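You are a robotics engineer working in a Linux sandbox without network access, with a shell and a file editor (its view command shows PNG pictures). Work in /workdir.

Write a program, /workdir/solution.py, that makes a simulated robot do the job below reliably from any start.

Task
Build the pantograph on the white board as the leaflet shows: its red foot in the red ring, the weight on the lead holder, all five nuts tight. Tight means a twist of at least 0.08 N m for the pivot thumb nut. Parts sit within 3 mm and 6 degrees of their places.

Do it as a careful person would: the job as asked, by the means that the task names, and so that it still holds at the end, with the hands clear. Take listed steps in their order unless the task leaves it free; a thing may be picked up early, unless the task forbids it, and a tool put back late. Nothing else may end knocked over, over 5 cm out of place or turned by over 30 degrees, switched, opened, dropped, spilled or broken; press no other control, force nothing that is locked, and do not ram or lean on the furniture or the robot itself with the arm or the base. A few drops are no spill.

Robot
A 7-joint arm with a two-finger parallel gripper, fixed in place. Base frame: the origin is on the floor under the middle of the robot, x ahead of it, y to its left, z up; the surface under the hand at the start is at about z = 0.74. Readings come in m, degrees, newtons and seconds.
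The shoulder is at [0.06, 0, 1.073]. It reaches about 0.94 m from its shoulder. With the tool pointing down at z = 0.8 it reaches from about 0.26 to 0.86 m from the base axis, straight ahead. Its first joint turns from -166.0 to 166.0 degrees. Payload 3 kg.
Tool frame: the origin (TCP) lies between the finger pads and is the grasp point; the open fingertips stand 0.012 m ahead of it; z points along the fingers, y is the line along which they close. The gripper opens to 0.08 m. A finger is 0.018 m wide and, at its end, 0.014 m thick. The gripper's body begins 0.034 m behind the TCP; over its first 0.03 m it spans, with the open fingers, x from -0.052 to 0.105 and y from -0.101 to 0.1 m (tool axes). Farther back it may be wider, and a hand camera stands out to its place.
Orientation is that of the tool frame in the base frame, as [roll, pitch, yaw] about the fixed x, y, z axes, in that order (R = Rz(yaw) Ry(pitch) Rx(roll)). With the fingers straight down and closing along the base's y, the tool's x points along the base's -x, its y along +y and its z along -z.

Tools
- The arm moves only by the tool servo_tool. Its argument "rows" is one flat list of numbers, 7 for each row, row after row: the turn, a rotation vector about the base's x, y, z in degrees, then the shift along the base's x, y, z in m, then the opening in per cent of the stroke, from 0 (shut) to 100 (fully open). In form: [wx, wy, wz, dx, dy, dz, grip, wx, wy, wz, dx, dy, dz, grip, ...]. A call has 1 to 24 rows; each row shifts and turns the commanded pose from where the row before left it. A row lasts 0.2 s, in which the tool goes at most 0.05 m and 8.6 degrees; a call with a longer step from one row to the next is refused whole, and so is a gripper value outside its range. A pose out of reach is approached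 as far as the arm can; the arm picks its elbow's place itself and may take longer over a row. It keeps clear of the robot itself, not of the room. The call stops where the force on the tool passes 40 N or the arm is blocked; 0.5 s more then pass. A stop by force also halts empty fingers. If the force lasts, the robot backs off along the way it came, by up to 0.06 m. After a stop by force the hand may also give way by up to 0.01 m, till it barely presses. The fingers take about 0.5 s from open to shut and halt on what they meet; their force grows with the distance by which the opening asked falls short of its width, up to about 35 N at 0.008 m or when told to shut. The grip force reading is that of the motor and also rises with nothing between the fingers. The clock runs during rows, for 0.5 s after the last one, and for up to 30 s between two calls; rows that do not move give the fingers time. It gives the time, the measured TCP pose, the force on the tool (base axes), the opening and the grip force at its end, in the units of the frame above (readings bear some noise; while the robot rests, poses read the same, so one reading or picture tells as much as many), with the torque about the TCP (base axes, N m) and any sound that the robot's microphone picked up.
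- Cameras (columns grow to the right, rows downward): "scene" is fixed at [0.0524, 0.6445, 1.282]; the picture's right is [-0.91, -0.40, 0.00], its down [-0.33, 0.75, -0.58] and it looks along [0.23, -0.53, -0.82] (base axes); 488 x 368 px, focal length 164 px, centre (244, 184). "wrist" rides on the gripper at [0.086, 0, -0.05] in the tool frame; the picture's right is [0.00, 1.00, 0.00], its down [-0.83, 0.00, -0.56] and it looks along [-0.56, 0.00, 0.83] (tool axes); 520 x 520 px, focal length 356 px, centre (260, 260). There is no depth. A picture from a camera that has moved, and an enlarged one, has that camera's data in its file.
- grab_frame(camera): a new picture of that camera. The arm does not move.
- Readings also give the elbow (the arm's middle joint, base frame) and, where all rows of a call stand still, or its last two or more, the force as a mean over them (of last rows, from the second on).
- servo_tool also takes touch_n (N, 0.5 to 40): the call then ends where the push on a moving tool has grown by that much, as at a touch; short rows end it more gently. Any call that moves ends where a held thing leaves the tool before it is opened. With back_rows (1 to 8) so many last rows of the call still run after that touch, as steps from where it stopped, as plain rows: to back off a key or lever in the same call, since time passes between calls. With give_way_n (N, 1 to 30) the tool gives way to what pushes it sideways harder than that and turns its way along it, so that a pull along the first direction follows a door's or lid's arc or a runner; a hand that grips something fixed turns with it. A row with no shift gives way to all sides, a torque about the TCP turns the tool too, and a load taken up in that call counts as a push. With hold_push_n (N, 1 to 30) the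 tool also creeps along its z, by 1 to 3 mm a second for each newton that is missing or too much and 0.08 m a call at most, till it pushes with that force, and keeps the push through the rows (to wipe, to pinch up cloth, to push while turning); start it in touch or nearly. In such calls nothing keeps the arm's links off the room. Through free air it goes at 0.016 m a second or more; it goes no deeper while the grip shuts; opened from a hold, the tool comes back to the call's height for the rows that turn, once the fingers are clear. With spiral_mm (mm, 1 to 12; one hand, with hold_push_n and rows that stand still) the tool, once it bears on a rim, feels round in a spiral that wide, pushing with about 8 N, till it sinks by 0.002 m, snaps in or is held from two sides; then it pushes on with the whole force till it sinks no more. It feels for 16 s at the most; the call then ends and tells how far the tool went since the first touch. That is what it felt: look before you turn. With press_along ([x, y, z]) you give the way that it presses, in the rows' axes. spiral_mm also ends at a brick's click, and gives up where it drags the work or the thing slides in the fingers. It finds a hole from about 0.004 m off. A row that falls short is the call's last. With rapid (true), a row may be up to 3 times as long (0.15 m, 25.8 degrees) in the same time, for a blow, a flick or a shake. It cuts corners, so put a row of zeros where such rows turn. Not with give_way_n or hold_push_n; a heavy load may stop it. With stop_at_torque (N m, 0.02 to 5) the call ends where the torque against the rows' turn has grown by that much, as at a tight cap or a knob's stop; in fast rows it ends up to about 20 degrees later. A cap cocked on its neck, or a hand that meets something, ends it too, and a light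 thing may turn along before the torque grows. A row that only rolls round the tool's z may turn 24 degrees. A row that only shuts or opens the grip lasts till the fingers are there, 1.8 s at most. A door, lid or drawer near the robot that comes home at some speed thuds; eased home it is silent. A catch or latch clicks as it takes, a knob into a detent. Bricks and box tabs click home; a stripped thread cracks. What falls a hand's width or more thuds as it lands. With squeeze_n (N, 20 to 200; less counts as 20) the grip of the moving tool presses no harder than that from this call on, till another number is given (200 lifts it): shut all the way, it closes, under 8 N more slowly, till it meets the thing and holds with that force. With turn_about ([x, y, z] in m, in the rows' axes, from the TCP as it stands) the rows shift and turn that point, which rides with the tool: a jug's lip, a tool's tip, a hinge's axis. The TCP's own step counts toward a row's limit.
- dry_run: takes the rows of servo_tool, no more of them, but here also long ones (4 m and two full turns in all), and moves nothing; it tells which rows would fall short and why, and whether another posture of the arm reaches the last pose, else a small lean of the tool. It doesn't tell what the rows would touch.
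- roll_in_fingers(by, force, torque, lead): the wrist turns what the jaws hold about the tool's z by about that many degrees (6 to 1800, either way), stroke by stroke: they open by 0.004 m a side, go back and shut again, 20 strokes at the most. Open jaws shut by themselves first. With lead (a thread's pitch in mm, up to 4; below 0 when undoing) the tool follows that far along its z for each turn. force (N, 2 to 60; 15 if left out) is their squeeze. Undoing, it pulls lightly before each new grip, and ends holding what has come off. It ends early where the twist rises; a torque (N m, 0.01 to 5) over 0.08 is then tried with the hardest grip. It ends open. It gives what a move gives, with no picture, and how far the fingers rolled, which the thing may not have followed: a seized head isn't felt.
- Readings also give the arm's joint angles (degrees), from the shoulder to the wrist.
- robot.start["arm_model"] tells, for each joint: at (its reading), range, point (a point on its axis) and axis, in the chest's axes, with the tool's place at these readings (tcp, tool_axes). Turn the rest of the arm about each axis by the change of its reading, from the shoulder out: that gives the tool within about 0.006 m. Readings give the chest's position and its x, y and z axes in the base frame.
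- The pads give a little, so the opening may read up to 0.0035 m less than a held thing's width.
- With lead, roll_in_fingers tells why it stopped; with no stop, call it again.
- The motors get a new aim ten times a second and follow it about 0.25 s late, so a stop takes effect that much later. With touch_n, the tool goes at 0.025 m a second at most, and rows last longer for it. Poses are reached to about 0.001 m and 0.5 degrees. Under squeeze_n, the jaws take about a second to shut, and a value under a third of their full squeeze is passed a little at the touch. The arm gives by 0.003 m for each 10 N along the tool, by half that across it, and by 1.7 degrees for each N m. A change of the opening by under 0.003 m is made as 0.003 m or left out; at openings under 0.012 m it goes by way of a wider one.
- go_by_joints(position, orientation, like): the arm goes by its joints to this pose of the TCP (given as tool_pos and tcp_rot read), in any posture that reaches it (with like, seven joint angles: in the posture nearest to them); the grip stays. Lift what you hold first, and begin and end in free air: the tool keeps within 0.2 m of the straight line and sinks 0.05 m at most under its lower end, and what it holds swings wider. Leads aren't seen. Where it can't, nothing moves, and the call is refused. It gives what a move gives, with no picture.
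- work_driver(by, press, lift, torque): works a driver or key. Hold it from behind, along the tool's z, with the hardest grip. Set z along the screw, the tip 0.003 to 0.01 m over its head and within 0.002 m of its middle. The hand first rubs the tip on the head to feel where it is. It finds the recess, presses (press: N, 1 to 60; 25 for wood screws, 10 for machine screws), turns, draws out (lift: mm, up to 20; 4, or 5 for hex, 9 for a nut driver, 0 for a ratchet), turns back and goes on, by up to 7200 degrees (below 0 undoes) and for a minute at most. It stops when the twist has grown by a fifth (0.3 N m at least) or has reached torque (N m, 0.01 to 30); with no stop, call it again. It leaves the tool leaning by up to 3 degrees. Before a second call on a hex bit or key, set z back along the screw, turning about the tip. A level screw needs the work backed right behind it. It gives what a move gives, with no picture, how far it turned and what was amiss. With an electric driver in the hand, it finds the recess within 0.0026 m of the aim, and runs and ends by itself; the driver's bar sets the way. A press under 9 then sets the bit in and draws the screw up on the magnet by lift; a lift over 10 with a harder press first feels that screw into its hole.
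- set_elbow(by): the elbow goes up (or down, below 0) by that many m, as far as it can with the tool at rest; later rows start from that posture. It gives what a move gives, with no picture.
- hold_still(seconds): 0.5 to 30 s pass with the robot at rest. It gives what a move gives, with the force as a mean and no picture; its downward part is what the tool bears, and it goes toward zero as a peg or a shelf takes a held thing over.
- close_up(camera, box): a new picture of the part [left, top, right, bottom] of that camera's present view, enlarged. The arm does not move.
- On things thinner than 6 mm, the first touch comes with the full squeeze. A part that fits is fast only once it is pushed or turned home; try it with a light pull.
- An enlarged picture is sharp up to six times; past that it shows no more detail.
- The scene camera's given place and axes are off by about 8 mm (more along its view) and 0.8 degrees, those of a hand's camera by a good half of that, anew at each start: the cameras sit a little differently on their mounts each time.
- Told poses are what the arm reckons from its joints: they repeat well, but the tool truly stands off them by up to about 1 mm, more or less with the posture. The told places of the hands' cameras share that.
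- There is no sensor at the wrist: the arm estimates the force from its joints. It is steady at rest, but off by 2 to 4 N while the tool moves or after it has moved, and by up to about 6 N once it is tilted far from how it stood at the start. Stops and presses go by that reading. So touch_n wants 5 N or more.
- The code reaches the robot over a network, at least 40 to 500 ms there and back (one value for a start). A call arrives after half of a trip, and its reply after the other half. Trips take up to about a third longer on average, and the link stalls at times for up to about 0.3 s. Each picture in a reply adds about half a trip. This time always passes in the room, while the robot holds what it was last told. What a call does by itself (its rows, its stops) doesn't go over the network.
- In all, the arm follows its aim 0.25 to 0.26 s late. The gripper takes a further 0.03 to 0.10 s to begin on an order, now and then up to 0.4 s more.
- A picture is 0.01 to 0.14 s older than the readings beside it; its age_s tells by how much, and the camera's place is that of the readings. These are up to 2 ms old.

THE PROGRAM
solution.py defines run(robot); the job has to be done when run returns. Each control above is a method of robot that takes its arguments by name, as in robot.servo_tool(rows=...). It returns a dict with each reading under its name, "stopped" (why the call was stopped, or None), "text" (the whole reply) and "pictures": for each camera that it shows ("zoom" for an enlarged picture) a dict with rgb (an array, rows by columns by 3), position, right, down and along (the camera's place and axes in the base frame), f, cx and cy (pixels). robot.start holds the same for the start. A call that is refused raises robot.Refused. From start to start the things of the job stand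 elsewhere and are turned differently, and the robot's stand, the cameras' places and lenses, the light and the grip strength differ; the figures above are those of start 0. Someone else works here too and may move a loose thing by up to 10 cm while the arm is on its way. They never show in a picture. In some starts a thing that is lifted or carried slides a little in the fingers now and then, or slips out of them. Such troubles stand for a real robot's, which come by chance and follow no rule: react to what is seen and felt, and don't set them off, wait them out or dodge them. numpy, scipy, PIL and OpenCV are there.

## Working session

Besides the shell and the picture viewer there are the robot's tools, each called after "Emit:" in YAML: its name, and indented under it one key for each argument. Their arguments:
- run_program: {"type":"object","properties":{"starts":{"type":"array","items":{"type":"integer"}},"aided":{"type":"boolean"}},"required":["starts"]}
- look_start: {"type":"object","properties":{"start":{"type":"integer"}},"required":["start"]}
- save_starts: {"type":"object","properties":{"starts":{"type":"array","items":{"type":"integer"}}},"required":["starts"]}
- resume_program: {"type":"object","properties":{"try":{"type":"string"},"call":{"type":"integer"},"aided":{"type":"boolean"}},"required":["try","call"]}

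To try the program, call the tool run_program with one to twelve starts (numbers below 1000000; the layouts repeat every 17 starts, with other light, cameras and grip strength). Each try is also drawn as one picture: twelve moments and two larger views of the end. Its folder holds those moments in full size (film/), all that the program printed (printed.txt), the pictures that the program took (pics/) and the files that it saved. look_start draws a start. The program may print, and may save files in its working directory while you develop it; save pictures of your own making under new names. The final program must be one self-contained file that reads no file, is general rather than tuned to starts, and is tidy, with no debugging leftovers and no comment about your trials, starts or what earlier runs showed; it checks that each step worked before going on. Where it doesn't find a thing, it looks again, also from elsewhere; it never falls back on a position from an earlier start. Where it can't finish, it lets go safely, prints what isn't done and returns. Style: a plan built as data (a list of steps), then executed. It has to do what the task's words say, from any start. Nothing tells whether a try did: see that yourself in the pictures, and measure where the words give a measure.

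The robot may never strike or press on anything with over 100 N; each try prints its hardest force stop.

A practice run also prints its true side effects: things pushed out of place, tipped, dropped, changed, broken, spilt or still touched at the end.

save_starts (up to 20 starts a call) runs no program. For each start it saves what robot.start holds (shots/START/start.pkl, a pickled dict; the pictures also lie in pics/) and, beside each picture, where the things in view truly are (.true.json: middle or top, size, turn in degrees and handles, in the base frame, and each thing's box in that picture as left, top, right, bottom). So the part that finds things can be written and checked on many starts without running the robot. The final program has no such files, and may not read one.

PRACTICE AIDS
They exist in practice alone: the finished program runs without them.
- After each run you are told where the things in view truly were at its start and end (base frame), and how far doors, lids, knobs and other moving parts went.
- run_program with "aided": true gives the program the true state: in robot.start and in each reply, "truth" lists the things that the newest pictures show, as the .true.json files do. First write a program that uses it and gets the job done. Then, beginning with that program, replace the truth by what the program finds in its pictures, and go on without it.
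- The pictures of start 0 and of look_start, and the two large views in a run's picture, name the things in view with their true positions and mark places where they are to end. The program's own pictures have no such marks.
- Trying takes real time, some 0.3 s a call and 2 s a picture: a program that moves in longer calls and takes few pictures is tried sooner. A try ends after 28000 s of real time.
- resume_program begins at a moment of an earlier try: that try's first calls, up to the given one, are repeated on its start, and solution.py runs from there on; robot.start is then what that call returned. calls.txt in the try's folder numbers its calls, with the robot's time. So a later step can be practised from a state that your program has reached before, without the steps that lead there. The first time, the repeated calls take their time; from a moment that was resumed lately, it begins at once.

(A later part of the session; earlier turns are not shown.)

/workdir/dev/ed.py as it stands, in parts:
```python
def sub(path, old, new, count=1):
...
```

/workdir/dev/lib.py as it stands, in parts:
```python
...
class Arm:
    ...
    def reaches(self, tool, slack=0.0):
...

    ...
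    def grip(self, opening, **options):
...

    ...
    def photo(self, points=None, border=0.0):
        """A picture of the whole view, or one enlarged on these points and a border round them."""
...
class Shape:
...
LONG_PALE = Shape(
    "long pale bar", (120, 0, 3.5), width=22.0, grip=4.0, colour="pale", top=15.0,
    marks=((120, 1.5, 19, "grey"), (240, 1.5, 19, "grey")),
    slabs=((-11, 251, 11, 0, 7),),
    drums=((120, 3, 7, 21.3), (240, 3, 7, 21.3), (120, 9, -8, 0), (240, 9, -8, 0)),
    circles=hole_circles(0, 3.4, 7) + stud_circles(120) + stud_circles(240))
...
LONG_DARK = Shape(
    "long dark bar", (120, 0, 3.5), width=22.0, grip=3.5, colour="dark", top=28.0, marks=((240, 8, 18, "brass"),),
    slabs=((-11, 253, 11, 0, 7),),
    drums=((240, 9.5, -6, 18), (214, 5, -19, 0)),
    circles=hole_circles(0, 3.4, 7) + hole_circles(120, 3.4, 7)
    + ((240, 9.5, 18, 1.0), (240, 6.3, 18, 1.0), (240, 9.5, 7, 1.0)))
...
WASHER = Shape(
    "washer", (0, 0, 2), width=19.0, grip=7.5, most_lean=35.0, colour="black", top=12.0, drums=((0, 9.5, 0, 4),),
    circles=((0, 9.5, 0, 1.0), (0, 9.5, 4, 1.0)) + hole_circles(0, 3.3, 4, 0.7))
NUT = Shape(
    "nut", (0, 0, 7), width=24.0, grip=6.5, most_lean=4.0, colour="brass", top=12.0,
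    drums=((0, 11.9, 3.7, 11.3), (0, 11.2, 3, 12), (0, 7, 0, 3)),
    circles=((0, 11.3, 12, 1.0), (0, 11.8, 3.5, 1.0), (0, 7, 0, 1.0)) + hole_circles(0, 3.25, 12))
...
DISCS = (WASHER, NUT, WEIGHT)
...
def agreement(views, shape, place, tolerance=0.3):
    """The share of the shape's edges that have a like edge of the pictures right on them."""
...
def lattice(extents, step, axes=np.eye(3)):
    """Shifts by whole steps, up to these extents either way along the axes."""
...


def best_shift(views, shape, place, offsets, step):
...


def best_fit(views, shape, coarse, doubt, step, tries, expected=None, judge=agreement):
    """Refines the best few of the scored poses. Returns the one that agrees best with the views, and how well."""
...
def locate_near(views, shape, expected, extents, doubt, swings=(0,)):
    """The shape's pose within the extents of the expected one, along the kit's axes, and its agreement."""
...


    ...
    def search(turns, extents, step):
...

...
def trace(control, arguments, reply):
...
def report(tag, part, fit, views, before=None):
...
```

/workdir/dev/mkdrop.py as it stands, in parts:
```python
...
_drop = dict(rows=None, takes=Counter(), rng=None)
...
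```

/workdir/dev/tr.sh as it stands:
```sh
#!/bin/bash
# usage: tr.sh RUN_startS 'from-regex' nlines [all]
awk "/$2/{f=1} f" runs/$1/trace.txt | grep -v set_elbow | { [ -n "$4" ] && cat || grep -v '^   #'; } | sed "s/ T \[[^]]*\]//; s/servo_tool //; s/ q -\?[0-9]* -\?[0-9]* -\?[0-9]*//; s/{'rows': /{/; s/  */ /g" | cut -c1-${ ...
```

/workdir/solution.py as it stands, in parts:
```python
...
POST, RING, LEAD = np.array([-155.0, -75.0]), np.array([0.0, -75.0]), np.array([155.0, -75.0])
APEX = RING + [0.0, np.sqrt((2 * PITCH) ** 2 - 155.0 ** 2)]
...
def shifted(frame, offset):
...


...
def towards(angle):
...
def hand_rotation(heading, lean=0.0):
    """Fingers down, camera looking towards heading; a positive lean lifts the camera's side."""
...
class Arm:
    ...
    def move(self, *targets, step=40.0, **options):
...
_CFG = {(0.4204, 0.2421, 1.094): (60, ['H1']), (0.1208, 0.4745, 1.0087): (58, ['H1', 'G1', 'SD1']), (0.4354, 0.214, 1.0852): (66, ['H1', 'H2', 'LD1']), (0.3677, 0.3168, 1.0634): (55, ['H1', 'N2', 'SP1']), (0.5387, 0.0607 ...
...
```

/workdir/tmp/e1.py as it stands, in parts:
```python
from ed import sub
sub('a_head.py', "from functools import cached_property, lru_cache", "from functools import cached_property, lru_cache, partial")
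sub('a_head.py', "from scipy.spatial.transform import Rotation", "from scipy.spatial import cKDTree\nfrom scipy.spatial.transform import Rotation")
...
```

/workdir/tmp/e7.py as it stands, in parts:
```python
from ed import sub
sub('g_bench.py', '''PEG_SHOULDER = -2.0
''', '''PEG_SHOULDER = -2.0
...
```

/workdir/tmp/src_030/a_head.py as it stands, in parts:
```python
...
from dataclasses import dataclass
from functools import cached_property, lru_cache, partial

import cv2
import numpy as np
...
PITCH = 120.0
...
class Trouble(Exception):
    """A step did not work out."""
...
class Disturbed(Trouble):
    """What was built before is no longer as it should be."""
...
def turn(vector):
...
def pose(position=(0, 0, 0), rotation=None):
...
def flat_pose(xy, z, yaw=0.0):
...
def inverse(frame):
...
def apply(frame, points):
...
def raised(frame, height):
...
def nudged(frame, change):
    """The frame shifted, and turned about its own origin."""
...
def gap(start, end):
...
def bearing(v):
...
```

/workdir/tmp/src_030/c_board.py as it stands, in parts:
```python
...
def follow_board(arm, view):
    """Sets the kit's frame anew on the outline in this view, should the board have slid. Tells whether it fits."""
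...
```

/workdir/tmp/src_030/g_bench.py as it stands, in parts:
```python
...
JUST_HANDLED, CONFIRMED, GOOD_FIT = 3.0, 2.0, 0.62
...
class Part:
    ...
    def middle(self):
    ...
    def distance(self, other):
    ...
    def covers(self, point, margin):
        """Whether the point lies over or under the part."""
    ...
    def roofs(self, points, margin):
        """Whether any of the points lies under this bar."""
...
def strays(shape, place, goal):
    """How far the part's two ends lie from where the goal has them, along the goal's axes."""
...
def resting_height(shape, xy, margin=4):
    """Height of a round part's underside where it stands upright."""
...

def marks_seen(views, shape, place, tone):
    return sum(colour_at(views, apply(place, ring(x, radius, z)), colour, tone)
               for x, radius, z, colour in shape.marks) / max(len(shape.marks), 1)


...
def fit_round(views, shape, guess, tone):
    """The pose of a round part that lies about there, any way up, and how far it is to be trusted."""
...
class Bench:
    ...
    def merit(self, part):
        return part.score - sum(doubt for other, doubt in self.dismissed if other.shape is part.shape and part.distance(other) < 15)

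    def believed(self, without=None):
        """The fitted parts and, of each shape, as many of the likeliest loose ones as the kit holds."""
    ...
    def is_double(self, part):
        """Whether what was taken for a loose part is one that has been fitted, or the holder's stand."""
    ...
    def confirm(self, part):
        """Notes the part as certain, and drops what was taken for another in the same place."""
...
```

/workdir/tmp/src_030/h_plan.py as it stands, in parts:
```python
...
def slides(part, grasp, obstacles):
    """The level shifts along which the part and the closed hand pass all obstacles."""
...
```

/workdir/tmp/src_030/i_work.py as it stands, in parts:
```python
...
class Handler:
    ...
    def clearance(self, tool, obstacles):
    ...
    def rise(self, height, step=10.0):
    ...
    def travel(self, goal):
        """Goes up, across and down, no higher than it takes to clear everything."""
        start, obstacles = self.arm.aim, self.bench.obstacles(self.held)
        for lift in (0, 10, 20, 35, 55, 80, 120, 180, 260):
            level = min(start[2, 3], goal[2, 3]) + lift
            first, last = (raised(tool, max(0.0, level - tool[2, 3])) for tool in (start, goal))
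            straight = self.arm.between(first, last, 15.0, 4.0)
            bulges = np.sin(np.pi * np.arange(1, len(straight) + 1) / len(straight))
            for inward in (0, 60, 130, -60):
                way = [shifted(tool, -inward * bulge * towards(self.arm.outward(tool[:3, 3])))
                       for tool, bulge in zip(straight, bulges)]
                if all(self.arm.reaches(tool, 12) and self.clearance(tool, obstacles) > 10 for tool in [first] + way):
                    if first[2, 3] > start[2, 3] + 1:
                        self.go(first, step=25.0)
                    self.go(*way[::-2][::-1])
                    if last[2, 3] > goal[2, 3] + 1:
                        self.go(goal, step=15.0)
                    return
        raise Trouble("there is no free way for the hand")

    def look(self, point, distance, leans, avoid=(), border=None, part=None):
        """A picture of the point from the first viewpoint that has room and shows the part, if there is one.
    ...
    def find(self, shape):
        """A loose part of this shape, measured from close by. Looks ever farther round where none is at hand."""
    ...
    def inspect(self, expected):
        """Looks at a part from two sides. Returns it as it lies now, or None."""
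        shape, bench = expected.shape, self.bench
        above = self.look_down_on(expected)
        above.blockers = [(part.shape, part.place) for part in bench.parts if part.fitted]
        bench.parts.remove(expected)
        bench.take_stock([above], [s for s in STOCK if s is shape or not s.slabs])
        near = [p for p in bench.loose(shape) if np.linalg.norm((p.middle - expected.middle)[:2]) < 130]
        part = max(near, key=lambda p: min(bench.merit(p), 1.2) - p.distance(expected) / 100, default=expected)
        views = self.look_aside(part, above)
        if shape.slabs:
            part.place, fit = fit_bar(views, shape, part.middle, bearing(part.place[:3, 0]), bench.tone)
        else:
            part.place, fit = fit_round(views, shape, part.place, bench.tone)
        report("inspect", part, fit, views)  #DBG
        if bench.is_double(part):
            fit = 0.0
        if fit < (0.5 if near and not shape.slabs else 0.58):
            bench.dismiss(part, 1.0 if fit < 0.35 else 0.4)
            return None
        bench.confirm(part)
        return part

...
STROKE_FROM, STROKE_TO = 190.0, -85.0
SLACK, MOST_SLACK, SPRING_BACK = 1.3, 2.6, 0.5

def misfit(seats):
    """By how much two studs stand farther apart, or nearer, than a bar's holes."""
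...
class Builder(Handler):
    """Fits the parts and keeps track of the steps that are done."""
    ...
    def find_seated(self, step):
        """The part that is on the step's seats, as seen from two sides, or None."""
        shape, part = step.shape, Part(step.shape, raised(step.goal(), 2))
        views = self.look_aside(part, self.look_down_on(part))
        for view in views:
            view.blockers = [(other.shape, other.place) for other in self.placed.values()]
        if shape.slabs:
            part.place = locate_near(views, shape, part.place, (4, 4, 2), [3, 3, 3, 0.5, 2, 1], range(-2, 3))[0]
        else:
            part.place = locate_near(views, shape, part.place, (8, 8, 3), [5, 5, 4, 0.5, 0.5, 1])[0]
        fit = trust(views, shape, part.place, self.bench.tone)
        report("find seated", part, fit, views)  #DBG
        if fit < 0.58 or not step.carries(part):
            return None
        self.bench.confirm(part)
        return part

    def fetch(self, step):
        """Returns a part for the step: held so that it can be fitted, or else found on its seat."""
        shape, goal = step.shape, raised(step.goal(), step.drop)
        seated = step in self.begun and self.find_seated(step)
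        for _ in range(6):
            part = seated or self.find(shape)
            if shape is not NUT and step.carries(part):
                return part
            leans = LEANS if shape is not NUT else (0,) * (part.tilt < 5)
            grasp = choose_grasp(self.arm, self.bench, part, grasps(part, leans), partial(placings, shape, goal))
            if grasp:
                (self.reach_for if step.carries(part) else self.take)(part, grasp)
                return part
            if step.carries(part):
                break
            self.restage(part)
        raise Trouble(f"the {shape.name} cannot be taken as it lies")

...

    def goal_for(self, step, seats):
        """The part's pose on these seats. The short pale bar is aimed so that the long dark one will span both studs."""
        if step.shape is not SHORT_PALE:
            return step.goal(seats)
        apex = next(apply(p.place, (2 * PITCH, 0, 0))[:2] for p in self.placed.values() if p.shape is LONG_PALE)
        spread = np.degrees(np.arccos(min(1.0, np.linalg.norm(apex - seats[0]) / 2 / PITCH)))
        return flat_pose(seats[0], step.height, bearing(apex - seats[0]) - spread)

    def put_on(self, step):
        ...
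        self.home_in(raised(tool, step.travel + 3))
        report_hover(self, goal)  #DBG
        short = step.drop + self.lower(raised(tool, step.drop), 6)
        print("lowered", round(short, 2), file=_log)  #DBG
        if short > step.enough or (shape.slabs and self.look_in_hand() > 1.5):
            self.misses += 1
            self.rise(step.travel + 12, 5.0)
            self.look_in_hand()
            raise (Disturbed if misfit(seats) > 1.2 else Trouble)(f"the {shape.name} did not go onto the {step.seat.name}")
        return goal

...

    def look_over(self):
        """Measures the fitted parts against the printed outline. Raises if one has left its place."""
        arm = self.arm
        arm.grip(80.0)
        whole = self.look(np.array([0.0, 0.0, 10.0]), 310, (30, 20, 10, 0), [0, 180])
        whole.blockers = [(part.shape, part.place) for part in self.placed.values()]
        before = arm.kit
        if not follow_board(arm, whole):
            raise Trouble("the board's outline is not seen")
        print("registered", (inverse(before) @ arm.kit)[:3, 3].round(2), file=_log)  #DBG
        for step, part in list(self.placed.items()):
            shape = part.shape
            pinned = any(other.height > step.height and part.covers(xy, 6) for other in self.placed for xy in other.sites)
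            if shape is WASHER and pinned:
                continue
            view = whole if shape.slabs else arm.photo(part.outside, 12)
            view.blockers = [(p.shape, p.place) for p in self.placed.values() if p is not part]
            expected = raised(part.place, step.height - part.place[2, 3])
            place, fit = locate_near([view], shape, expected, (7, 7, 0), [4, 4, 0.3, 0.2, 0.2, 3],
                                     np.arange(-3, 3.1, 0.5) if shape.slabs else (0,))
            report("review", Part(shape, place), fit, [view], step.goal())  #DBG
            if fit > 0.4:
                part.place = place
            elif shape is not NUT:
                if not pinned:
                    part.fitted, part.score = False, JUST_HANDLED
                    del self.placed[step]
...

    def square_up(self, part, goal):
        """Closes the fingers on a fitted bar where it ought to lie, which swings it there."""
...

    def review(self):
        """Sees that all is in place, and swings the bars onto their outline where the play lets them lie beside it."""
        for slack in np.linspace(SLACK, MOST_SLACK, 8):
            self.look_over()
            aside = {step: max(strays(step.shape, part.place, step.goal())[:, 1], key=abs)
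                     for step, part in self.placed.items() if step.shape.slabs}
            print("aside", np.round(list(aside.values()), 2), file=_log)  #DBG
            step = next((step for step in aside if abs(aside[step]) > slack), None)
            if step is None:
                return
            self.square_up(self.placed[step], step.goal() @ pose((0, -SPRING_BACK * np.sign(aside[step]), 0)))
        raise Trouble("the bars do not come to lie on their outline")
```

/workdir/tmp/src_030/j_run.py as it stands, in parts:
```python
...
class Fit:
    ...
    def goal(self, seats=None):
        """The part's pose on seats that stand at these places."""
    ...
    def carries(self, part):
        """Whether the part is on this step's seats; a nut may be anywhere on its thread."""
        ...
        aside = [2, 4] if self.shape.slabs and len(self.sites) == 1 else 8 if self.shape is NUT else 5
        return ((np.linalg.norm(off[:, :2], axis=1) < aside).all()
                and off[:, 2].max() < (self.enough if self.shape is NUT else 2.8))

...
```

```bash
cd /workdir; W=170 dev/tr.sh 030_start57 '^152 ' 9 all; W=170 dev/tr.sh 030_start57 '^116 ' 12 all | tail -8; cat > tmp/b5.py <<'E'
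import re,glob,numpy as np
X=[]
for f in sorted(glob.glob('runs/02[7-9]*/trace.txt')+glob.glob('runs/03*/trace.txt')):
    L=open(f).read().split('\n'); seat=None
    for i,l in enumerate(L):
        m=re.match(r'(\d+) seat (stud|post) in its hole fit ([-\d.]+) at .* d \[([^\]]*)\]',l)
        if m: seat=np.array(m[4].split(),float); n=m[1]
        if l.startswith('STEP'): seat=None
        if l.startswith('lowered') and seat is not None and 'squeeze_n' in L[i+1]:
            F=lambda s: float(re.search(r'F \[[^,]*,[^,]*,([^\]]*)\]',s)[1])
            k=[x for x in L[i:i+8] if ' seated nut' in x]
            d=np.array(re.search(r' d \[([^\]]*)\]',k[0])[1].split(),float) if k else [0,0,np.nan]
            X.append((float(l.split()[1]),seat[2],F(L[i-1]),'stopped' in L[i-1],F(L[i+1]),d[2],re.search(r'tilt (\S+) turn',k[0])[1] if k and 'turn' in k[0] else '',f.split('/')[1],n))
A=np.array([x[:6] for x in X],float); print(len(A)); print(np.nanpercentile(A,[0,2,10,50,90,98,100],axis=0).round(2))
for x in X:
    if x[6] not in ('0','1','2') or x[4]<0.5: print(*x)
E
python3 tmp/b5.py
```

```text
152 in hand nut fit 0.89 at [83.6 11.1 43.5] yaw -149.74 tilt 0.3 d [ 0.22 -0.01 -0.1 ] [-0.08 0.2 0. ] ERR [ 0.1 -0.3 0.7] tilt 0 turn 128.0
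 # 781 1171.8 {1} [85. 11.7 47.7] h-149.7 l0.1 F [0.2, -2.0, 1.0] w 0.0229 43.9 
hover miss [-0.58 0.12 8.67] [-0.02 0.12 0.26]
 # 782 1173.2 {3, 'touch_n': 6} [84.8 12.2 44.6] h-149.8 l0.0 F [0.0, -1.5, 2.1] w 0.0229 44.2 stopped in row 3: the force on the tool changed by as much as was asked; th
lowered 5.58
 # 783 1178.6 {24, 'squeeze_n': 25} [83.3 10.7 44.5] h37.4 l0.3 F [0.6, -2.3, 4.2] w 0.0231 27.9 
 # 784 1180.4 {6, 'squeeze_n': 25} [82.7 11. 44.6] h-7.4 l0.3 F [1.4, -2.0, 4.4] w 0.0231 27.5 
 # 785 1181.5 {1} [82.9 11.4 43.8] h-7.6 l0.3 F [0.6, -2.0, 1.6] w 0.035 0.1 
153 seated nut fit 0.35 at [82.5 8.1 25.6] yaw 0.00 tilt 0.2 d [-1.04 -2.85 -0.39] [0.01 0.16 0. ] ERR [-1.7 1.7 -3.1] tilt 31 turn -83.0
hover miss [ 0.3 -0.4 8.23] [ 0.13 -0.07 0.16]
 # 595 857.8 {3, 'touch_n': 6} [ 6. 104.1 44.4] h-149.8 l0.2 F [-0.2, -0.5, 1.2] w 0.0216 44.2 stopped in row 3: the force on the tool changed by as much as was asked; th
lowered 5.43
 # 596 863.2 {24, 'squeeze_n': 25} [ 6. 103.2 43.6] h37.6 l0.2 F [-0.3, -1.1, 1.3] w 0.0218 27.2 
 # 597 864.8 {5, 'squeeze_n': 25} [ 5.4 103.3 43.6] h0.2 l0.4 F [0.1, -1.1, 0.8] w 0.0218 27.2 
 # 598 865.8 {1} [ 5.4 103.3 43.6] h-0.0 l0.4 F [0.0, -0.8, 0.7] w 0.0348 0.0 
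118 seated nut fit 0.90 at [ 5.5 103. 30.9] yaw 0.00 tilt 0.3 d [-0.31 -0.36 4.88] [-0.02 0.31 0. ] ERR [-0.2 -0.4 1.1] tilt 0 turn -113.0
 # 600 870.0 {15} [ 5.4 102.9 44.5] h-88.3 l0.3 F [-0.2, -1.3, 1.5] w 0.0348 0.1 
147
[[ 3.81 -0.18 -2.1   1.   -4.4  -0.39]
 [ 4.06  0.08 -1.31  1.   -3.3   3.94]
 [ 4.42  0.21 -0.2   1.   -1.4   4.09]
 [ 4.89  0.65  1.    1.    0.1   4.48]
 [ 5.37  1.21  2.24  1.    1.5   4.86]
 [ 5.67  1.37  2.7   1.    2.71  5.04]
 [ 6.17  1.5   2.9   1.    4.2   5.25]]
5.08 0.94 2.7 True -0.3 4.99 0 027_start55 080
5.2 1.37 1.1 True 0.3 4.97 0 027_start55 095
5.75 1.0 0.8 True -4.4 4.84 1 027_start55 119
4.47 1.22 1.1 True -0.6 4.4 0 027_start56 094
5.15 0.61 1.3 True -0.3 4.34 0 027_start56 106
4.89 0.14 1.5 True -1.2 4.79 0 027_start56 118
4.95 0.88 0.6 True -0.6 4.5 1 027_start56 130
4.99 0.69 0.4 True 0.4 4.38 0 027_start59 084
4.6 0.49 0.8 True -0.7 4.63 0 027_start59 097
4.62 0.42 -0.8 True -0.5 4.3 0 027_start60 071
4.73 0.22 0.0 True 0.2 4.4 0 027_start60 085
4.54 0.23 0.2 True -0.5 4.68 0 027_start60 097
4.27 1.08 -0.2 True -0.9 4.31 0 027_start60 109
4.7 0.75 0.4 True -1.0 4.51 0 027_start60 120
4.31 0.99 0.1 True 0.1 4.51 0 027_start61 077
4.76 1.36 1.7 True -1.2 4.9 0 027_start63 058
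4.99 0.36 1.6 True -1.2 5.25 0 027_start63 071
4.55 0.21 0.7 True 0.0 4.83 0 029_start51 085
5.35 0.46 2.2 True -0.7 4.67 0 029_start51 146
4.73 0.35 1.0 True 0.0 4.15 1 029_start54 143
5.47 0.3 -0.1 True -0.4 4.29 0 029_start54 166
5.04 0.74 1.9 True 0.1 4.57 0 029_start58 162
4.24 0.61 1.0 True -0.1 4.32 0 029_start59 086
5.03 0.55 1.5 True -0.7 4.4 0 029_start59 134
5.05 -0.03 1.0 True -0.7 4.33 0 029_start60 074
5.09 0.97 -0.4 True -0.5 4.2 0 029_start60 093
4.66 0.56 -0.2 True -1.1 4.53 0 029_start60 114
4.47 0.92 0.3 True -0.8 4.03 0 029_start60 135
4.51 0.18 0.1 True -0.9 4.26 0 029_start60 154
5.07 0.35 2.0 True -0.9 4.65 0 029_start61 104
4.47 0.78 1.8 True 0.3 4.32 0 029_start61 130
4.91 0.71 2.4 True -0.1 4.48 0 029_start61 151
4.38 0.91 0.8 True -0.1 4.21 0 029_start63 106
4.83 0.17 0.0 True -0.5 4.17 0 029_start63 134
5.01 0.13 0.9 True -1.4 4.05 0 029_start63 153
4.94 0.74 1.1 True -0.9 4.12 0 029_start63 177
4.71 0.17 0.8 True -0.3 4.2 0 029_start66 107
4.84 0.7 2.2 True -0.1 4.06 0 029_start66 132
4.96 0.81 0.3 True -0.2 4.28 1 029_start66 158
4.16 0.48 0.7 True -1.0 4.2 0 029_start67 082
4.77 0.27 0.5 True -0.8 4.68 0 029_start67 120
5.0 0.68 0.1 True 0.4 4.26 0 029_start67 144
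4.62 0.55 -1.2 True -0.8 3.96 0 029_start68 061
4.71 0.37 0.1 True -1.9 4.57 0 029_start68 084
4.43 0.15 0.0 True -1.1 4.3 0 029_start68 103
4.85 0.59 1.2 True -1.4 4.11 0 029_start68 126
4.64 0.69 2.0 True -0.4 4.29 0 029_start68 145
5.02 0.39 0.4 True -1.4 4.51 0 029_start70 058
5.0 0.83 0.4 True -0.5 4.61 0 029_start70 077
5.32 0.47 1.3 True -0.9 4.39 0 029_start70 115
5.2 0.1 1.3 True -1.0 4.59 0 029_start70 134
5.18 0.67 0.8 True -0.3 4.27 0 029_start79 084
4.36 1.0 0.2 True 0.3 3.82 0 029_start79 105
3.81 0.77 0.4 True -3.3 4.25 0 029_start79 130
5.25 0.72 0.8 True -1.5 3.9 0 029_start79 155
5.13 1.08 0.9 True -0.4 4.39 0 030_start55 085
5.58 1.35 2.1 True 4.2 -0.39 31 030_start57 151
5.58 1.44 1.7 True -0.3 4.72 0 030_start58 164
5.07 0.21 -1.4 True -3.6 4.16 0 030_start66 066
4.41 0.22 0.5 True -0.3 3.96 0 030_start66 089
4.75 0.31 1.0 True 0.4 3.97 0 030_start66 110
5.16 0.94 2.7 True -0.5 4.04 1 030_start66 134
4.67 0.45 -1.3 True -0.6 4.41 0 030_start66 155
4.58 0.39 2.6 True 0.1 3.95 0 030_start69 058
4.22 0.85 2.0 True -0.3 4.66 0 030_start69 123
4.99 0.39 1.4 True -0.1 4.28 0 030_start69 140
4.84 0.8 2.3 True 0.4 4.76 0 030_start72 097
5.28 0.08 2.4 True -0.3 4.31 0 030_start72 116
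5.31 0.08 0.9 True 0.2 4.42 0 030_start72 154
5.16 0.83 -2.1 True -0.3 4.66 0 030_start73 087
5.12 -0.18 -0.2 True -2.0 4.7 0 030_start73 106
4.61 0.14 1.0 True -1.1 4.73 0 030_start73 123
5.31 0.33 0.4 True -1.9 4.76 1 030_start73 142
4.46 0.47 0.9 True -0.3 4.49 0 030_start74 109
4.63 0.74 2.1 True -0.2 4.3 0 030_start74 134
4.83 0.88 1.1 True -1.4 4.09 0 030_start74 155
4.9 0.41 0.7 True -1.4 4.34 0 030_start80 065
4.79 0.67 -0.2 True -1.4 4.13 0 030_start80 084
4.25 0.42 -2.1 True -3.3 4.35 0 030_start80 108
4.71 0.8 -1.2 True -1.9 4.37 0 030_start80 127
4.84 0.6 0.1 True -2.9 4.35 0 030_start80 149
4.89 1.5 0.9 True 0.4 4.65 0 030_start81 083
4.53 0.88 0.4 True -0.7 4.38 0 030_start81 104
4.12 0.93 2.9 True 0.4 4.5 0 030_start81 131
5.2 1.23 1.8 True 0.4 4.4 0 030_start81 150
4.97 0.58 0.9 True 0.4 4.79 0 030_start82 077
4.85 0.58 1.0 True -1.9 4.61 0 030_start82 100
4.95 0.85 0.5 True -0.8 4.62 0 030_start82 126
4.91 0.7 2.9 True -0.6 4.5 0 030_start82 147
```

```bash
cd /workdir; cat dev/mkdrop.py; sed -n 135,233p dev/src/h_plan.py; sed -n 274,291p dev/src/i_work.py
```

```text
"""usage: mkdrop.py 51:LP1,SD1 58:W1,W3,N2,H1,G1 ...  -> tmp/x_drop.py (practice-only fault injection)"""
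import sys, pickle
cfg = {}
for a in sys.argv[1:]:
    s, items = a.split(':')
    f = pickle.load(open(f'/workdir/shots/{s}/start.pkl', 'rb'))['tool_pos']
    cfg[tuple(f)] = (int(s), [i for i in items.split(',') if i])
open('/workdir/tmp/x_drop.py', 'w').write('_CFG = %r\n' % cfg + '''
_code = {LONG_PALE: 'LP', SHORT_PALE: 'SP', LONG_DARK: 'LD', SHORT_DARK: 'SD', WASHER: 'W', NUT: 'N', HOLDER: 'H', WEIGHT: 'G'}
_drop = dict(rows=None, takes=Counter(), rng=None)
_take = Handler.take
def _take2(self, part, grasp):
    seed, items = next((v for k, v in _CFG.items() if np.linalg.norm(np.subtract(k, self.arm.robot.start['tool_pos'])) < 0.002), (0, []))
    _drop['rng'] = _drop['rng'] or np.random.default_rng(seed)
    _drop['takes'][part.shape] += 1
    _drop['rows'] = int(_drop['rng'].integers(2, 20)) if _code[part.shape] + str(_drop['takes'][part.shape]) in items else None
    return _take(self, part, grasp)
Handler.take = _take2
_follow = Arm.follow
def _follow2(self, poses, **options):
    w = _spy['worker']
    if _drop['rows'] is not None and w.held and self.opening == 0 and not options:
        k = _drop['rows']
        if k < len(poses):
            _drop['rows'] = None
            k = min(k, 20)
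            rows, way = [], [self.commanded] + [self.kit @ t for t in poses[:k + 2]]
            for i, (shift, twist) in enumerate(map(gap, way, way[1:])):
                rows += [*twist, *shift / 1000, 0.0 if i < k else (w.held_width + 8) / 0.8]
            self.call("servo_tool", rows=[float(v) for v in rows])
            self.commanded = self.measured.copy()
            _follow(self, [self.aim])
            print('FORCED DROP', w.held.shape.name, self.tool[:3, 3].round(), file=_log); print('forced drop', w.held.shape.name, self.tool[:3, 3].round())
            return 'the held thing left the tool'
        _drop['rows'] -= len(poses)
    return _follow(self, poses, **options)
Arm.follow = _follow2
''')

    grasp.way_out = max(slides(part, grasp, obstacles), default=None, key=lambda shift: (
        min(others.query((part.middle + freest / 2 + shift)[:2])[0], 45) - 0.2 * np.linalg.norm(shift)))
    return None if grasp.way_out is None else grasp


def placings(shape, goal, hold):
    """Tool poses that put the held part at the goal, turned any way that its shape allows."""
    if shape.slabs:
        turns = [np.eye(4)] + [flat_pose((PITCH, 0), 0, 180)] * (shape is SHORT_DARK)
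    elif angle_between(hold[:3, 2], -UP) > shape.most_lean:
        turns = []
    else:
        turns = [flat_pose((0, 0), 0, angle) for angle in range(0, 360, 15)]
    return [(goal @ change @ inverse(hold), 0.0) for change in turns]


def free_places(arm, part, obstacles):
    """Spots and bearings for the part's length, with room all round and in easy reach: on the tray, for a bar anywhere."""
    shape = part.shape
    spots = plane_grid((0, 0), (405, 135), 0.0, 15 if shape.slabs else 10).reshape(-1, 3)
    spots = spots[bool(shape.slabs) | (np.abs(spots[:, 0]) > BOARD_HALF[0] + 25)]
    raised_points = cKDTree(obstacles[obstacles[:, 2] > TRAY_Z + 1, :2])
    far = np.linalg.norm(apply(arm.kit, spots)[:, :2] - SHOULDER[:2], axis=1)
    effort = 0.03 * np.linalg.norm(spots - part.middle, axis=1) + 0.4 * np.maximum(far - 640, 420 - far).clip(0)
    places = []
    for yaw in range(0, 180, 30):
        lines = spots[:, None] + np.outer(np.linspace(-0.45, 0.45, 13), shape.size * towards(yaw))
        free = raised_points.query(lines[..., :2])[0].min(1).clip(0, 70)
        merit = free - effort - 2 * np.ptp(floor_at(lines), axis=1)
        places.append((merit.max(), spots[merit.argmax(), :2], yaw))
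    best = max(merit for merit, _, _ in places)
    return [(spot, yaw, (best - merit) / 15) for merit, spot, yaw in places if merit > best - 15]


def set_downs(arm, shape, places, hold):
    """Tool poses that put the held part down in one of the places, and the cost of how each leaves it lying."""
    length, upward = hold[:3, 2 if shape is HOLDER else 0], hold[:3, 2]
    on_edge = abs(upward[1]) > 0.7
    if shape is HOLDER or on_edge:
        upward = np.cross(length, (0, 1, 0)) * -np.sign(length[0])
    level = np.degrees(np.arctan2(upward[0], -upward[2]))
    for lean in {float(np.clip(level, low, high)) for low, high in LEAN_RANGES}:
        for bank in (0, -20, 20) if on_edge else (0,):
            rotation = hand_rotation(0, lean) @ turn([bank, 0, 0])
            lengthwise = bearing(rotation @ length) if shape not in DISCS else 0.0
            for spot, yaw, cost in places:
                for swing in (0, 180):
                    tool = pose(rotation=turn((yaw + swing - lengthwise) * UP) @ rotation)
                    tool = shifted(tool, [*spot, 0] - apply(tool @ hold, shape.middle))
                    tool, axis = raised(tool, under_floor(shape, tool @ hold) + 0.3), (tool @ hold)[:3, 2]
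                    tilt = angle_between(axis, UP)
                    awry = (abs(tilt - 90) / 10 if shape is HOLDER
                            else min(tilt, 20) / 6 + tilt / 25 + 3 * (tilt > 45) + 3 * (on_edge and tilt > 80)
                            + max(0, tilt - 92) / 2)
                    averted = (tilt > 45) * max(0.0, 2 * axis @ towards(arm.outward(spot)) + 0.5)
                    yield above_floor(tool, (BAR_THICK if on_edge else shape.width) + 10), cost + awry + averted


def best_of(arm, options, opening, obstacles):
    """The cost and the pose of the best among pairs of a pose and its own cost."""
    best = (np.inf, None)
    for tool, cost in sorted(options, key=lambda option: option[1]):
        if cost >= best[0]:
            break
        best = min(best, (cost + crowding(arm, tool, opening, obstacles), tool), key=lambda option: option[0])
    return best


def choose_grasp(arm, bench, part, options, endings=None):
    """The grasp that does best, together with one of the endings that it allows if there are any, or None."""
    obstacles, bars = bench.obstacles(part), [other for other in bench.believed(part) if other.shape.slabs]
    takes = [(grasp.cost + crowding(arm, grasp.tool, grasp.opening, obstacles), grasp) for grasp in options]
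    best, chosen = np.inf, None
    for cost, grasp in sorted(takes, key=lambda take: take[0]):
        if cost >= best - 0.3:
            break
        if endings:
            cost += best_of(arm, endings(inverse(grasp.tool) @ part.place), grasp.width + 8, obstacles)[0]
        if cost < best:
            grasp.way_out = way_out(part, grasp, bars, obstacles)
            if grasp.way_out is not None:
                best, chosen = cost, grasp
    return chosen


def centred(shape, hold):
    """The hold once the pads have centred the part; a round part's y axis is laid along their line."""
    across = np.array([0.0, np.sign(hold[1, 1]) if shape.slabs else 1.0, 0.0])
    axis = unit(hold[:3, 2] * [1, 0, 1])
    rotation = np.array([np.cross(across, axis), across, axis]).T
    point = apply(inverse(hold), (0, 0, 0)) * [1, 0, 0] if shape.slabs else np.array(shape.middle, float)
    return squared(shape, pose(apply(hold, point) * [1, 0, 1] - rotation @ point, rotation))


def squared(shape, hold):
    """The hold, with a flat round part that is all but square to the fingers taken as just so."""
    if shape in DISCS and angle_between(hold[:3, 2], -UP) < 3:
        return pose(hold[:3, 3], hand_rotation(0))
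    return hold
        arm.settle(1.0)
        self.rise(45)
        part.place, part.score = shifted(part.place, grasp.way_out), JUST_HANDLED

    def restage(self, part):
        """Moves a part to a free place within easy reach, and turns it as near to upright as the hand can."""
        arm, obstacles = self.arm, self.bench.obstacles(part)
        endings = partial(set_downs, arm, part.shape, free_places(arm, part, obstacles))
        grasp = choose_grasp(arm, self.bench, part, grasps(part, LEANS, any_way=True), endings)
        if grasp is None:
            return self.draw_out(part)
        print("RESTAGE", part.shape.name, grasp.width, round(angle_between(grasp.tool[:3, 2], -UP)), np.round(grasp.way_out), file=_log)  #DBG
        self.take(part, grasp)
        tool = best_of(arm, endings(self.hold), grasp.width + 8, obstacles)[1]
        if tool is None:
            raise BadHold(f"the hand has no room to put the {part.shape.name} down")
        self.put_down(tool)
```

```bash
cd /workdir; cat > tmp/e31.py <<'E'
from ed import sub
sub('a_head.py', "from functools import cached_property, lru_cache, partial\n", "from functools import cached_property, lru_cache, partial\nfrom itertools import product\n")
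sub('i_work.py', '''        """Goes up, across and down, no higher than it takes to clear everything."""
        start, obstacles = self.arm.aim, self.bench.obstacles(self.held)
        for lift in (0, 10, 20, 35, 55, 80, 120, 180, 260):
''', '''        """Goes up, across and down, no higher than it takes to clear everything; on a long way, by more if it can."""
        start, obstacles = self.arm.aim, self.bench.obstacles(self.held)
        for most, lift in product((27, 18, 10), (0, 10, 20, 35, 55, 80, 120, 180, 260)):
''')
sub('i_work.py', '''            for inward in (0, 60, 130, -60):
''', '''            margin = min(9 + len(straight), most)
            for inward in (0, 60, 130, -60):
''')
sub('i_work.py', '''                if all(self.arm.reaches(tool, 12) and self.clearance(tool, obstacles) > 10 for tool in [first] + way):
''', '''                if (all(self.arm.reaches(tool, 12) for tool in [first] + way)
                        and all(self.clearance(tool, obstacles) > margin for tool in [first, last] + way)):
''')
sub('i_work.py', '''        if fit < (0.5 if near and not shape.slabs else 0.58):
''', '''        if fit < (least_fit(part) if near or shape.slabs else 0.58):
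''')
sub('g_bench.py', '''def marks_seen(''', '''def least_fit(part):
    """The trust that it takes to believe in a part. A level bar may be faint; one that lies aslant is easily misread."""
    return 0.5 if not part.shape.slabs else 0.45 if part.tilt < 4 else 0.58


def marks_seen(''')
sub('g_bench.py', '''        return part.score - sum(doubt for other, doubt in self.dismissed if other.shape is part.shape and part.distance(other) < 15)
''', '''        return part.score - sum(doubt for other, doubt in self.dismissed
                                if other.shape is part.shape and part.distance(other) < 15)
''')
sub('i_work.py', '''        """The part that is on the step's seats, as seen from two sides, or None."""
''', '''        """The part that is on the step's seats, or a small one that lies askew right beside them, or None."""
''')
sub('i_work.py', '''        report("find seated", part, fit, views)  #DBG
        if fit < 0.58 or not step.carries(part):
            return None
        self.bench.confirm(part)
''', '''        report("find seated", part, fit, views)  #DBG
        if fit < 0.58 or not step.carries(part):
            if shape not in DISCS:
                return None
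            part.place, fit = fit_round(views, shape, part.place, self.bench.tone)
            report("find askew", part, fit, views)  #DBG
            if fit < 0.65 or self.bench.is_double(part):
                return None
        self.bench.confirm(part)
''')
sub('i_work.py', '''        seated = step in self.begun and self.find_seated(step)
        for _ in range(6):
            part = seated or self.find(shape)
''', '''        for turn_over in range(6):
            part = (not turn_over and step in self.begun and self.find_seated(step)) or self.find(shape)
''')
sub('i_work.py', '''            raise (Disturbed if misfit(seats) > 1.2 else Trouble)(f"the {shape.name} did not go onto the {step.seat.name}")
''', '''            kind = Disturbed if misfit(seats) > 1.2 or short > step.travel + 4 else Trouble
            raise kind(f"the {shape.name} did not go onto the {step.seat.name}")
''')
sub('j_run.py', '''        return ((np.linalg.norm(off[:, :2], axis=1) < aside).all()
''', '''        return (part.tilt < 12 and (np.linalg.norm(off[:, :2], axis=1) < aside).all()
''')
sub('i_work.py', '''    def goal_for(self, step, seats):
''', '''    def top_stud(self):
        return next(apply(part.place, (2 * PITCH, 0, 0))[:2] for part in self.placed.values() if part.shape is LONG_PALE)

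    def goal_for(self, step, seats):
''')
sub('i_work.py', '''        apex = next(apply(p.place, (2 * PITCH, 0, 0))[:2] for p in self.placed.values() if p.shape is LONG_PALE)
        spread = np.degrees(np.arccos(min(1.0, np.linalg.norm(apex - seats[0]) / 2 / PITCH)))
        return flat_pose(seats[0], step.height, bearing(apex - seats[0]) - spread)
''', '''        span = self.top_stud() - seats[0]
        spread = np.degrees(np.arccos(min(1.0, np.linalg.norm(span) / 2 / PITCH)))
        return flat_pose(seats[0], step.height, bearing(span) - spread)
''')
src=open('dev/src/i_work.py').read()
a=src.index('    def look_over(self):'); b=src.index('    def square_up(self')
src=src[:a]+'''    def is_pinned(self, step):
        """Whether the step's part has another fitted on top of it."""
        part = self.placed[step]
        return any(other.height > step.height and part.covers(xy, 6) for other in self.placed for xy in other.sites)

    def locate_swung(self, step, view):
        """The pose of a fitted bar that may have swung far round its first seat, and its agreement."""
        pivot = self.top_stud() if step.shape is LONG_DARK else step.sites[0]
        guesses = [flat_pose(pivot, step.height, bearing(step.goal()[:3, 0]) + swing) for swing in np.arange(-60, 60, 0.5)]
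        coarse = [best_shift([view], step.shape, guess, lattice((2, 2, 0), 1.0), 1.0) for guess in guesses]
        return best_fit([view], step.shape, coarse, [3, 3, 0.3, 0.2, 0.2, 2], 1.0, 4)

    def look_over(self):
        """Measures the fitted parts against the printed outline. Returns the steps whose parts are not seen."""
        arm, unseen = self.arm, []
        arm.grip(80.0)
        whole = self.look(np.array([0.0, 0.0, 10.0]), 310, (30, 20, 10, 0), [0, 180])
        whole.blockers = [(part.shape, part.place) for part in self.placed.values()]
        before = arm.kit  #DBG
        if not follow_board(arm, whole):
            raise Trouble("the board's outline is not seen")
        print("registered", (inverse(before) @ arm.kit)[:3, 3].round(2), file=_log)  #DBG
        for step, part in self.placed.items():
            shape = part.shape
            if shape is WASHER and self.is_pinned(step):
                continue
            view = whole if shape.slabs else arm.photo(part.outside, 12)
            view.blockers = [(other.shape, other.place) for other in self.placed.values() if other is not part]
            expected = raised(part.place, step.height - part.place[2, 3])
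            place, fit = locate_near([view], shape, expected, (7, 7, 0), [4, 4, 0.3, 0.2, 0.2, 3],
                                     np.arange(-3, 3.1, 0.5) if shape.slabs else (0,))
            if shape.slabs and fit < 0.6:
                place, fit = max((place, fit), self.locate_swung(step, view), key=lambda found: found[1])
            report("review", Part(shape, place), fit, [view], step.goal())  #DBG
            part.place = place if fit > 0.4 else step.goal()
            if fit <= 0.4 and shape is not NUT:
                unseen.append(step)
        return unseen

'''+src[b:]
a=src.index('    def review(self):')
src=src[:a]+'''    def review(self):
        """Swings the bars onto their outline where they lie beside it, and sees that all else is in place."""
        for slack in np.linspace(SLACK, MOST_SLACK, 8):
            unseen = self.look_over()
            aside = {step: max(strays(step.shape, part.place, step.goal())[:, 1], key=abs)
                     for step, part in self.placed.items() if step.shape.slabs}
            print("aside", np.round(list(aside.values()), 2), file=_log)  #DBG
            step = next((step for step in aside if abs(aside[step]) > slack), None)
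            if step is None:
                break
            bar, share = self.placed[step], min(1.0, MOST_SWING / abs(aside[step]))
            shift, twist = gap(bar.place, step.goal() @ pose((0, -SPRING_BACK * np.sign(aside[step]), 0)))
            self.square_up(bar, nudged(bar.place, pose(share * shift, turn(share * twist))))
        else:
            raise Disturbed("the bars do not come to lie on their outline")
        for step in unseen[::-1]:
            if not self.is_pinned(step):
                part = self.placed.pop(step)
                part.fitted, part.score = False, JUST_HANDLED
        if unseen:
            raise Trouble(f"the {unseen[0].shape.name} is not seen in its place")

'''
src=src.replace("SLACK, MOST_SLACK, SPRING_BACK = 1.3, 2.6, 0.5","SLACK, MOST_SLACK, SPRING_BACK, MOST_SWING = 1.3, 2.6, 0.5, 10.0")
open('dev/src/i_work.py','w').write(src)
E
PYTHONPATH=dev python3 tmp/e31.py && python3 dev/build.py --lib && python3 dev/build.py --final && python3 dev/names.py; grep -n "def follow_board" -A22 dev/src/c_board.py
```

```text
unused local push in wind
unused local directions in calibrate
unused local reach in calibrate
unused local ring_top in misses
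unused local x in hull
unused local radius in hull
unused local spacing in box_points
unused local there in misses
unused local step in lattice
unused local views in best_fit
unused local shape in best_fit
unused local doubt in best_fit
unused local step in best_fit
unused local expected in best_fit
unused local judge in best_fit
unused local reaches in best_fit
unused local extents in locate_near
unused local sideways in locate_in_hand
unused local offsets in search
unused local points in tray_tone
unused local points in colour_at
unused local colour in colour_at
unused local tone in colour_at
unused local grid in spot_round
unused local grid in spot_bar
unused local along in spot_bar
unused local half in hand_boxes
unused local a in fixed_points
unused local b in fixed_points
unused local z in fixed_points
unused local middle in settled
unused local yaw in settled
unused local roll in settled
unused local pitches in raised_up
unused local hub in fit_round
unused local shape in loose
unused local ranked in believed
unused local shape in believed
unused local rival in confirm
unused local score in explained
unused local goal in placings
unused local best in free_places
unused local level in set_downs
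unused local inward in travel
unused local avoid in look
unused local nut in start_thread
unused local pivot in locate_swung
unused local builder in is_done
unused globals ['run']
unused members []
unknown members []
long lines [1327, 1564]
130:def follow_board(arm, view):
131-    """Sets the kit's frame anew on the outline in this view, should the board have slid. Tells whether it fits."""
132-    before = arm.kit
133-    if calibrate(arm, [view], (5, 3)) < 1.0:
134-        return True
135-    arm.kit = arm.kit @ match_outline(view)[1]
136-    if calibrate(arm, [view], (8, 5, 3)) < 1.0:
137-        return True
138-    arm.kit = before
139-    return False
140-
141-
142-def find_board(arm):
143-    """Looks round over the table till the printed outline shows."""
144-    first = arm.outward(arm.tool[:3, 3])
145-    arm.grip(80.0)
146-    for swing in (None, 0, 30, -30, 60, -60, 90, -90):
147-        if swing is not None:
148-            heading = float(np.clip(first + swing, -100, 100))
149-            place = SHOULDER * [1, 1, 0] + 420 * towards(heading) + 370 * UP
150-            here = arm.aim
151-            arm.move(pose([*here[:2, 3], max(here[2, 3], 340)], here[:3, :3]), pose(place, hand_rotation(heading, 12)))
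152-        view = arm.photo()
```

```bash
cd /workdir; PYTHONPATH=dev python3 - <<'E'
from ed import sub
sub('i_work.py','raise Disturbed("the bars do not come','raise Trouble("the bars do not come')
s=open('dev/mkdrop.py').read()
s=s.replace("Arm.follow = _follow2\n","""Arm.follow = _follow2
_fit = Builder.fit
def _fit2(self, step):
    _fit(self, step)
    seed, items = next((v for k, v in _CFG.items() if np.linalg.norm(np.subtract(k, self.arm.robot.start['tool_pos'])) < 0.002), (0, []))
    def push(code, a, b, heading):
        if code in items:
            items.remove(code); self.arm.grip(0.0)
            t = pose(a, hand_rotation(heading)); self.travel(raised(t, 50)); self.arm.move(t, step=10.0)
            self.arm.move(pose(b, hand_rotation(heading)), step=6.0); self.rise(50); print('FORCED SWING', code, file=_log); print('forced swing', code)
    if step.shape is LONG_DARK:
        push('XD', (190, -75, 41), (95, -75, 41), 90)
    if step.name == 'washer on the red stud':
        f = flat_pose(POST, 21, bearing(APEX - POST)); g = flat_pose(RING, 21, bearing(APEX - POST))
        push('XL', apply(f, (190, -35, 0)), apply(f, (190, 5, 0)), 50)
        push('XS', apply(g, (80, 35, 0)), apply(g, (80, 0, 0)), 50)
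Builder.fit = _fit2
_thread = Builder.start_thread
def _thread2(self):
    seed, items = next((v for k, v in _CFG.items() if np.linalg.norm(np.subtract(k, self.arm.robot.start['tool_pos'])) < 0.002), (0, []))
    _drop['takes']['thread'] += 1
    if 'T%d' % _drop['takes']['thread'] in items:
        self.arm.move(shifted(self.arm.aim, (0, 0, 2)), step=3.0); self.arm.move(shifted(self.arm.aim, 5 * towards(100 * seed + 70 * _drop['takes']['thread'])), step=3.0)
        part, self.held = self.held, None; part.place, part.score = self.arm.tool @ self.hold, JUST_HANDLED
        print('FORCED ASKEW', file=_log); print('forced askew nut'); return
    _thread(self)
Builder.start_thread = _thread2
""")
open('dev/mkdrop.py','w').write(s)
E
python3 dev/build.py --final; awk 'length>124{print FILENAME": "FNR": "$0}' solution.py; awk '{print length}' solution.py | sort -n | uniq -c | tail -8; ls shots
```

```text
solution.py: 1327:     resting = locate_near(views, shape, flat_pose(middle, resting_height(shape, middle[:2])), (4, 4, 1), [2, 2, 2, 1, 1, 1])[0]
solution.py: 1564:     return min((shift for shift in slides(part, grasp, obstacles) if not any(bar.roofs(outside + shift, 3) for bar in bars)),
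      9 118
      5 119
      6 120
      9 121
      3 123
      1 124
      1 125
      1 127
0
1
10
11
12
13
14
15
16
2
3
4
5
51
54
55
56
57
58
59
6
60
61
63
66
67
7
8
9
```

```bash
cd /workdir; PYTHONPATH=dev python3 - <<'E'
from ed import sub
sub('g_bench.py','''    resting = locate_near(views, shape, flat_pose(middle, resting_height(shape, middle[:2])), (4, 4, 1), [2, 2, 2, 1, 1, 1])[0]
''','''    resting = flat_pose(middle, resting_height(shape, middle[:2]))
    resting = locate_near(views, shape, resting, (4, 4, 1), [2, 2, 2, 1, 1, 1])[0]
''')
sub('h_plan.py','''    return min((shift for shift in slides(part, grasp, obstacles) if not any(bar.roofs(outside + shift, 3) for bar in bars)),
               key=np.linalg.norm, default=None)
''','''    shifts = [shift for shift in slides(part, grasp, obstacles) if not any(bar.roofs(outside + shift, 3) for bar in bars)]
    return min(shifts, key=np.linalg.norm, default=None)
''')
E
python3 dev/mkdrop.py 60:XD 61:XL 63:XS 57:T2,T4 66:T1,T5 && python3 dev/build.py tmp/x_drop.py && python3 -c "import ast;ast.parse(open('solution.py').read())"; rm -rf tmp/src_031; cp -r dev/src tmp/src_031
```

```text
(no output)
```

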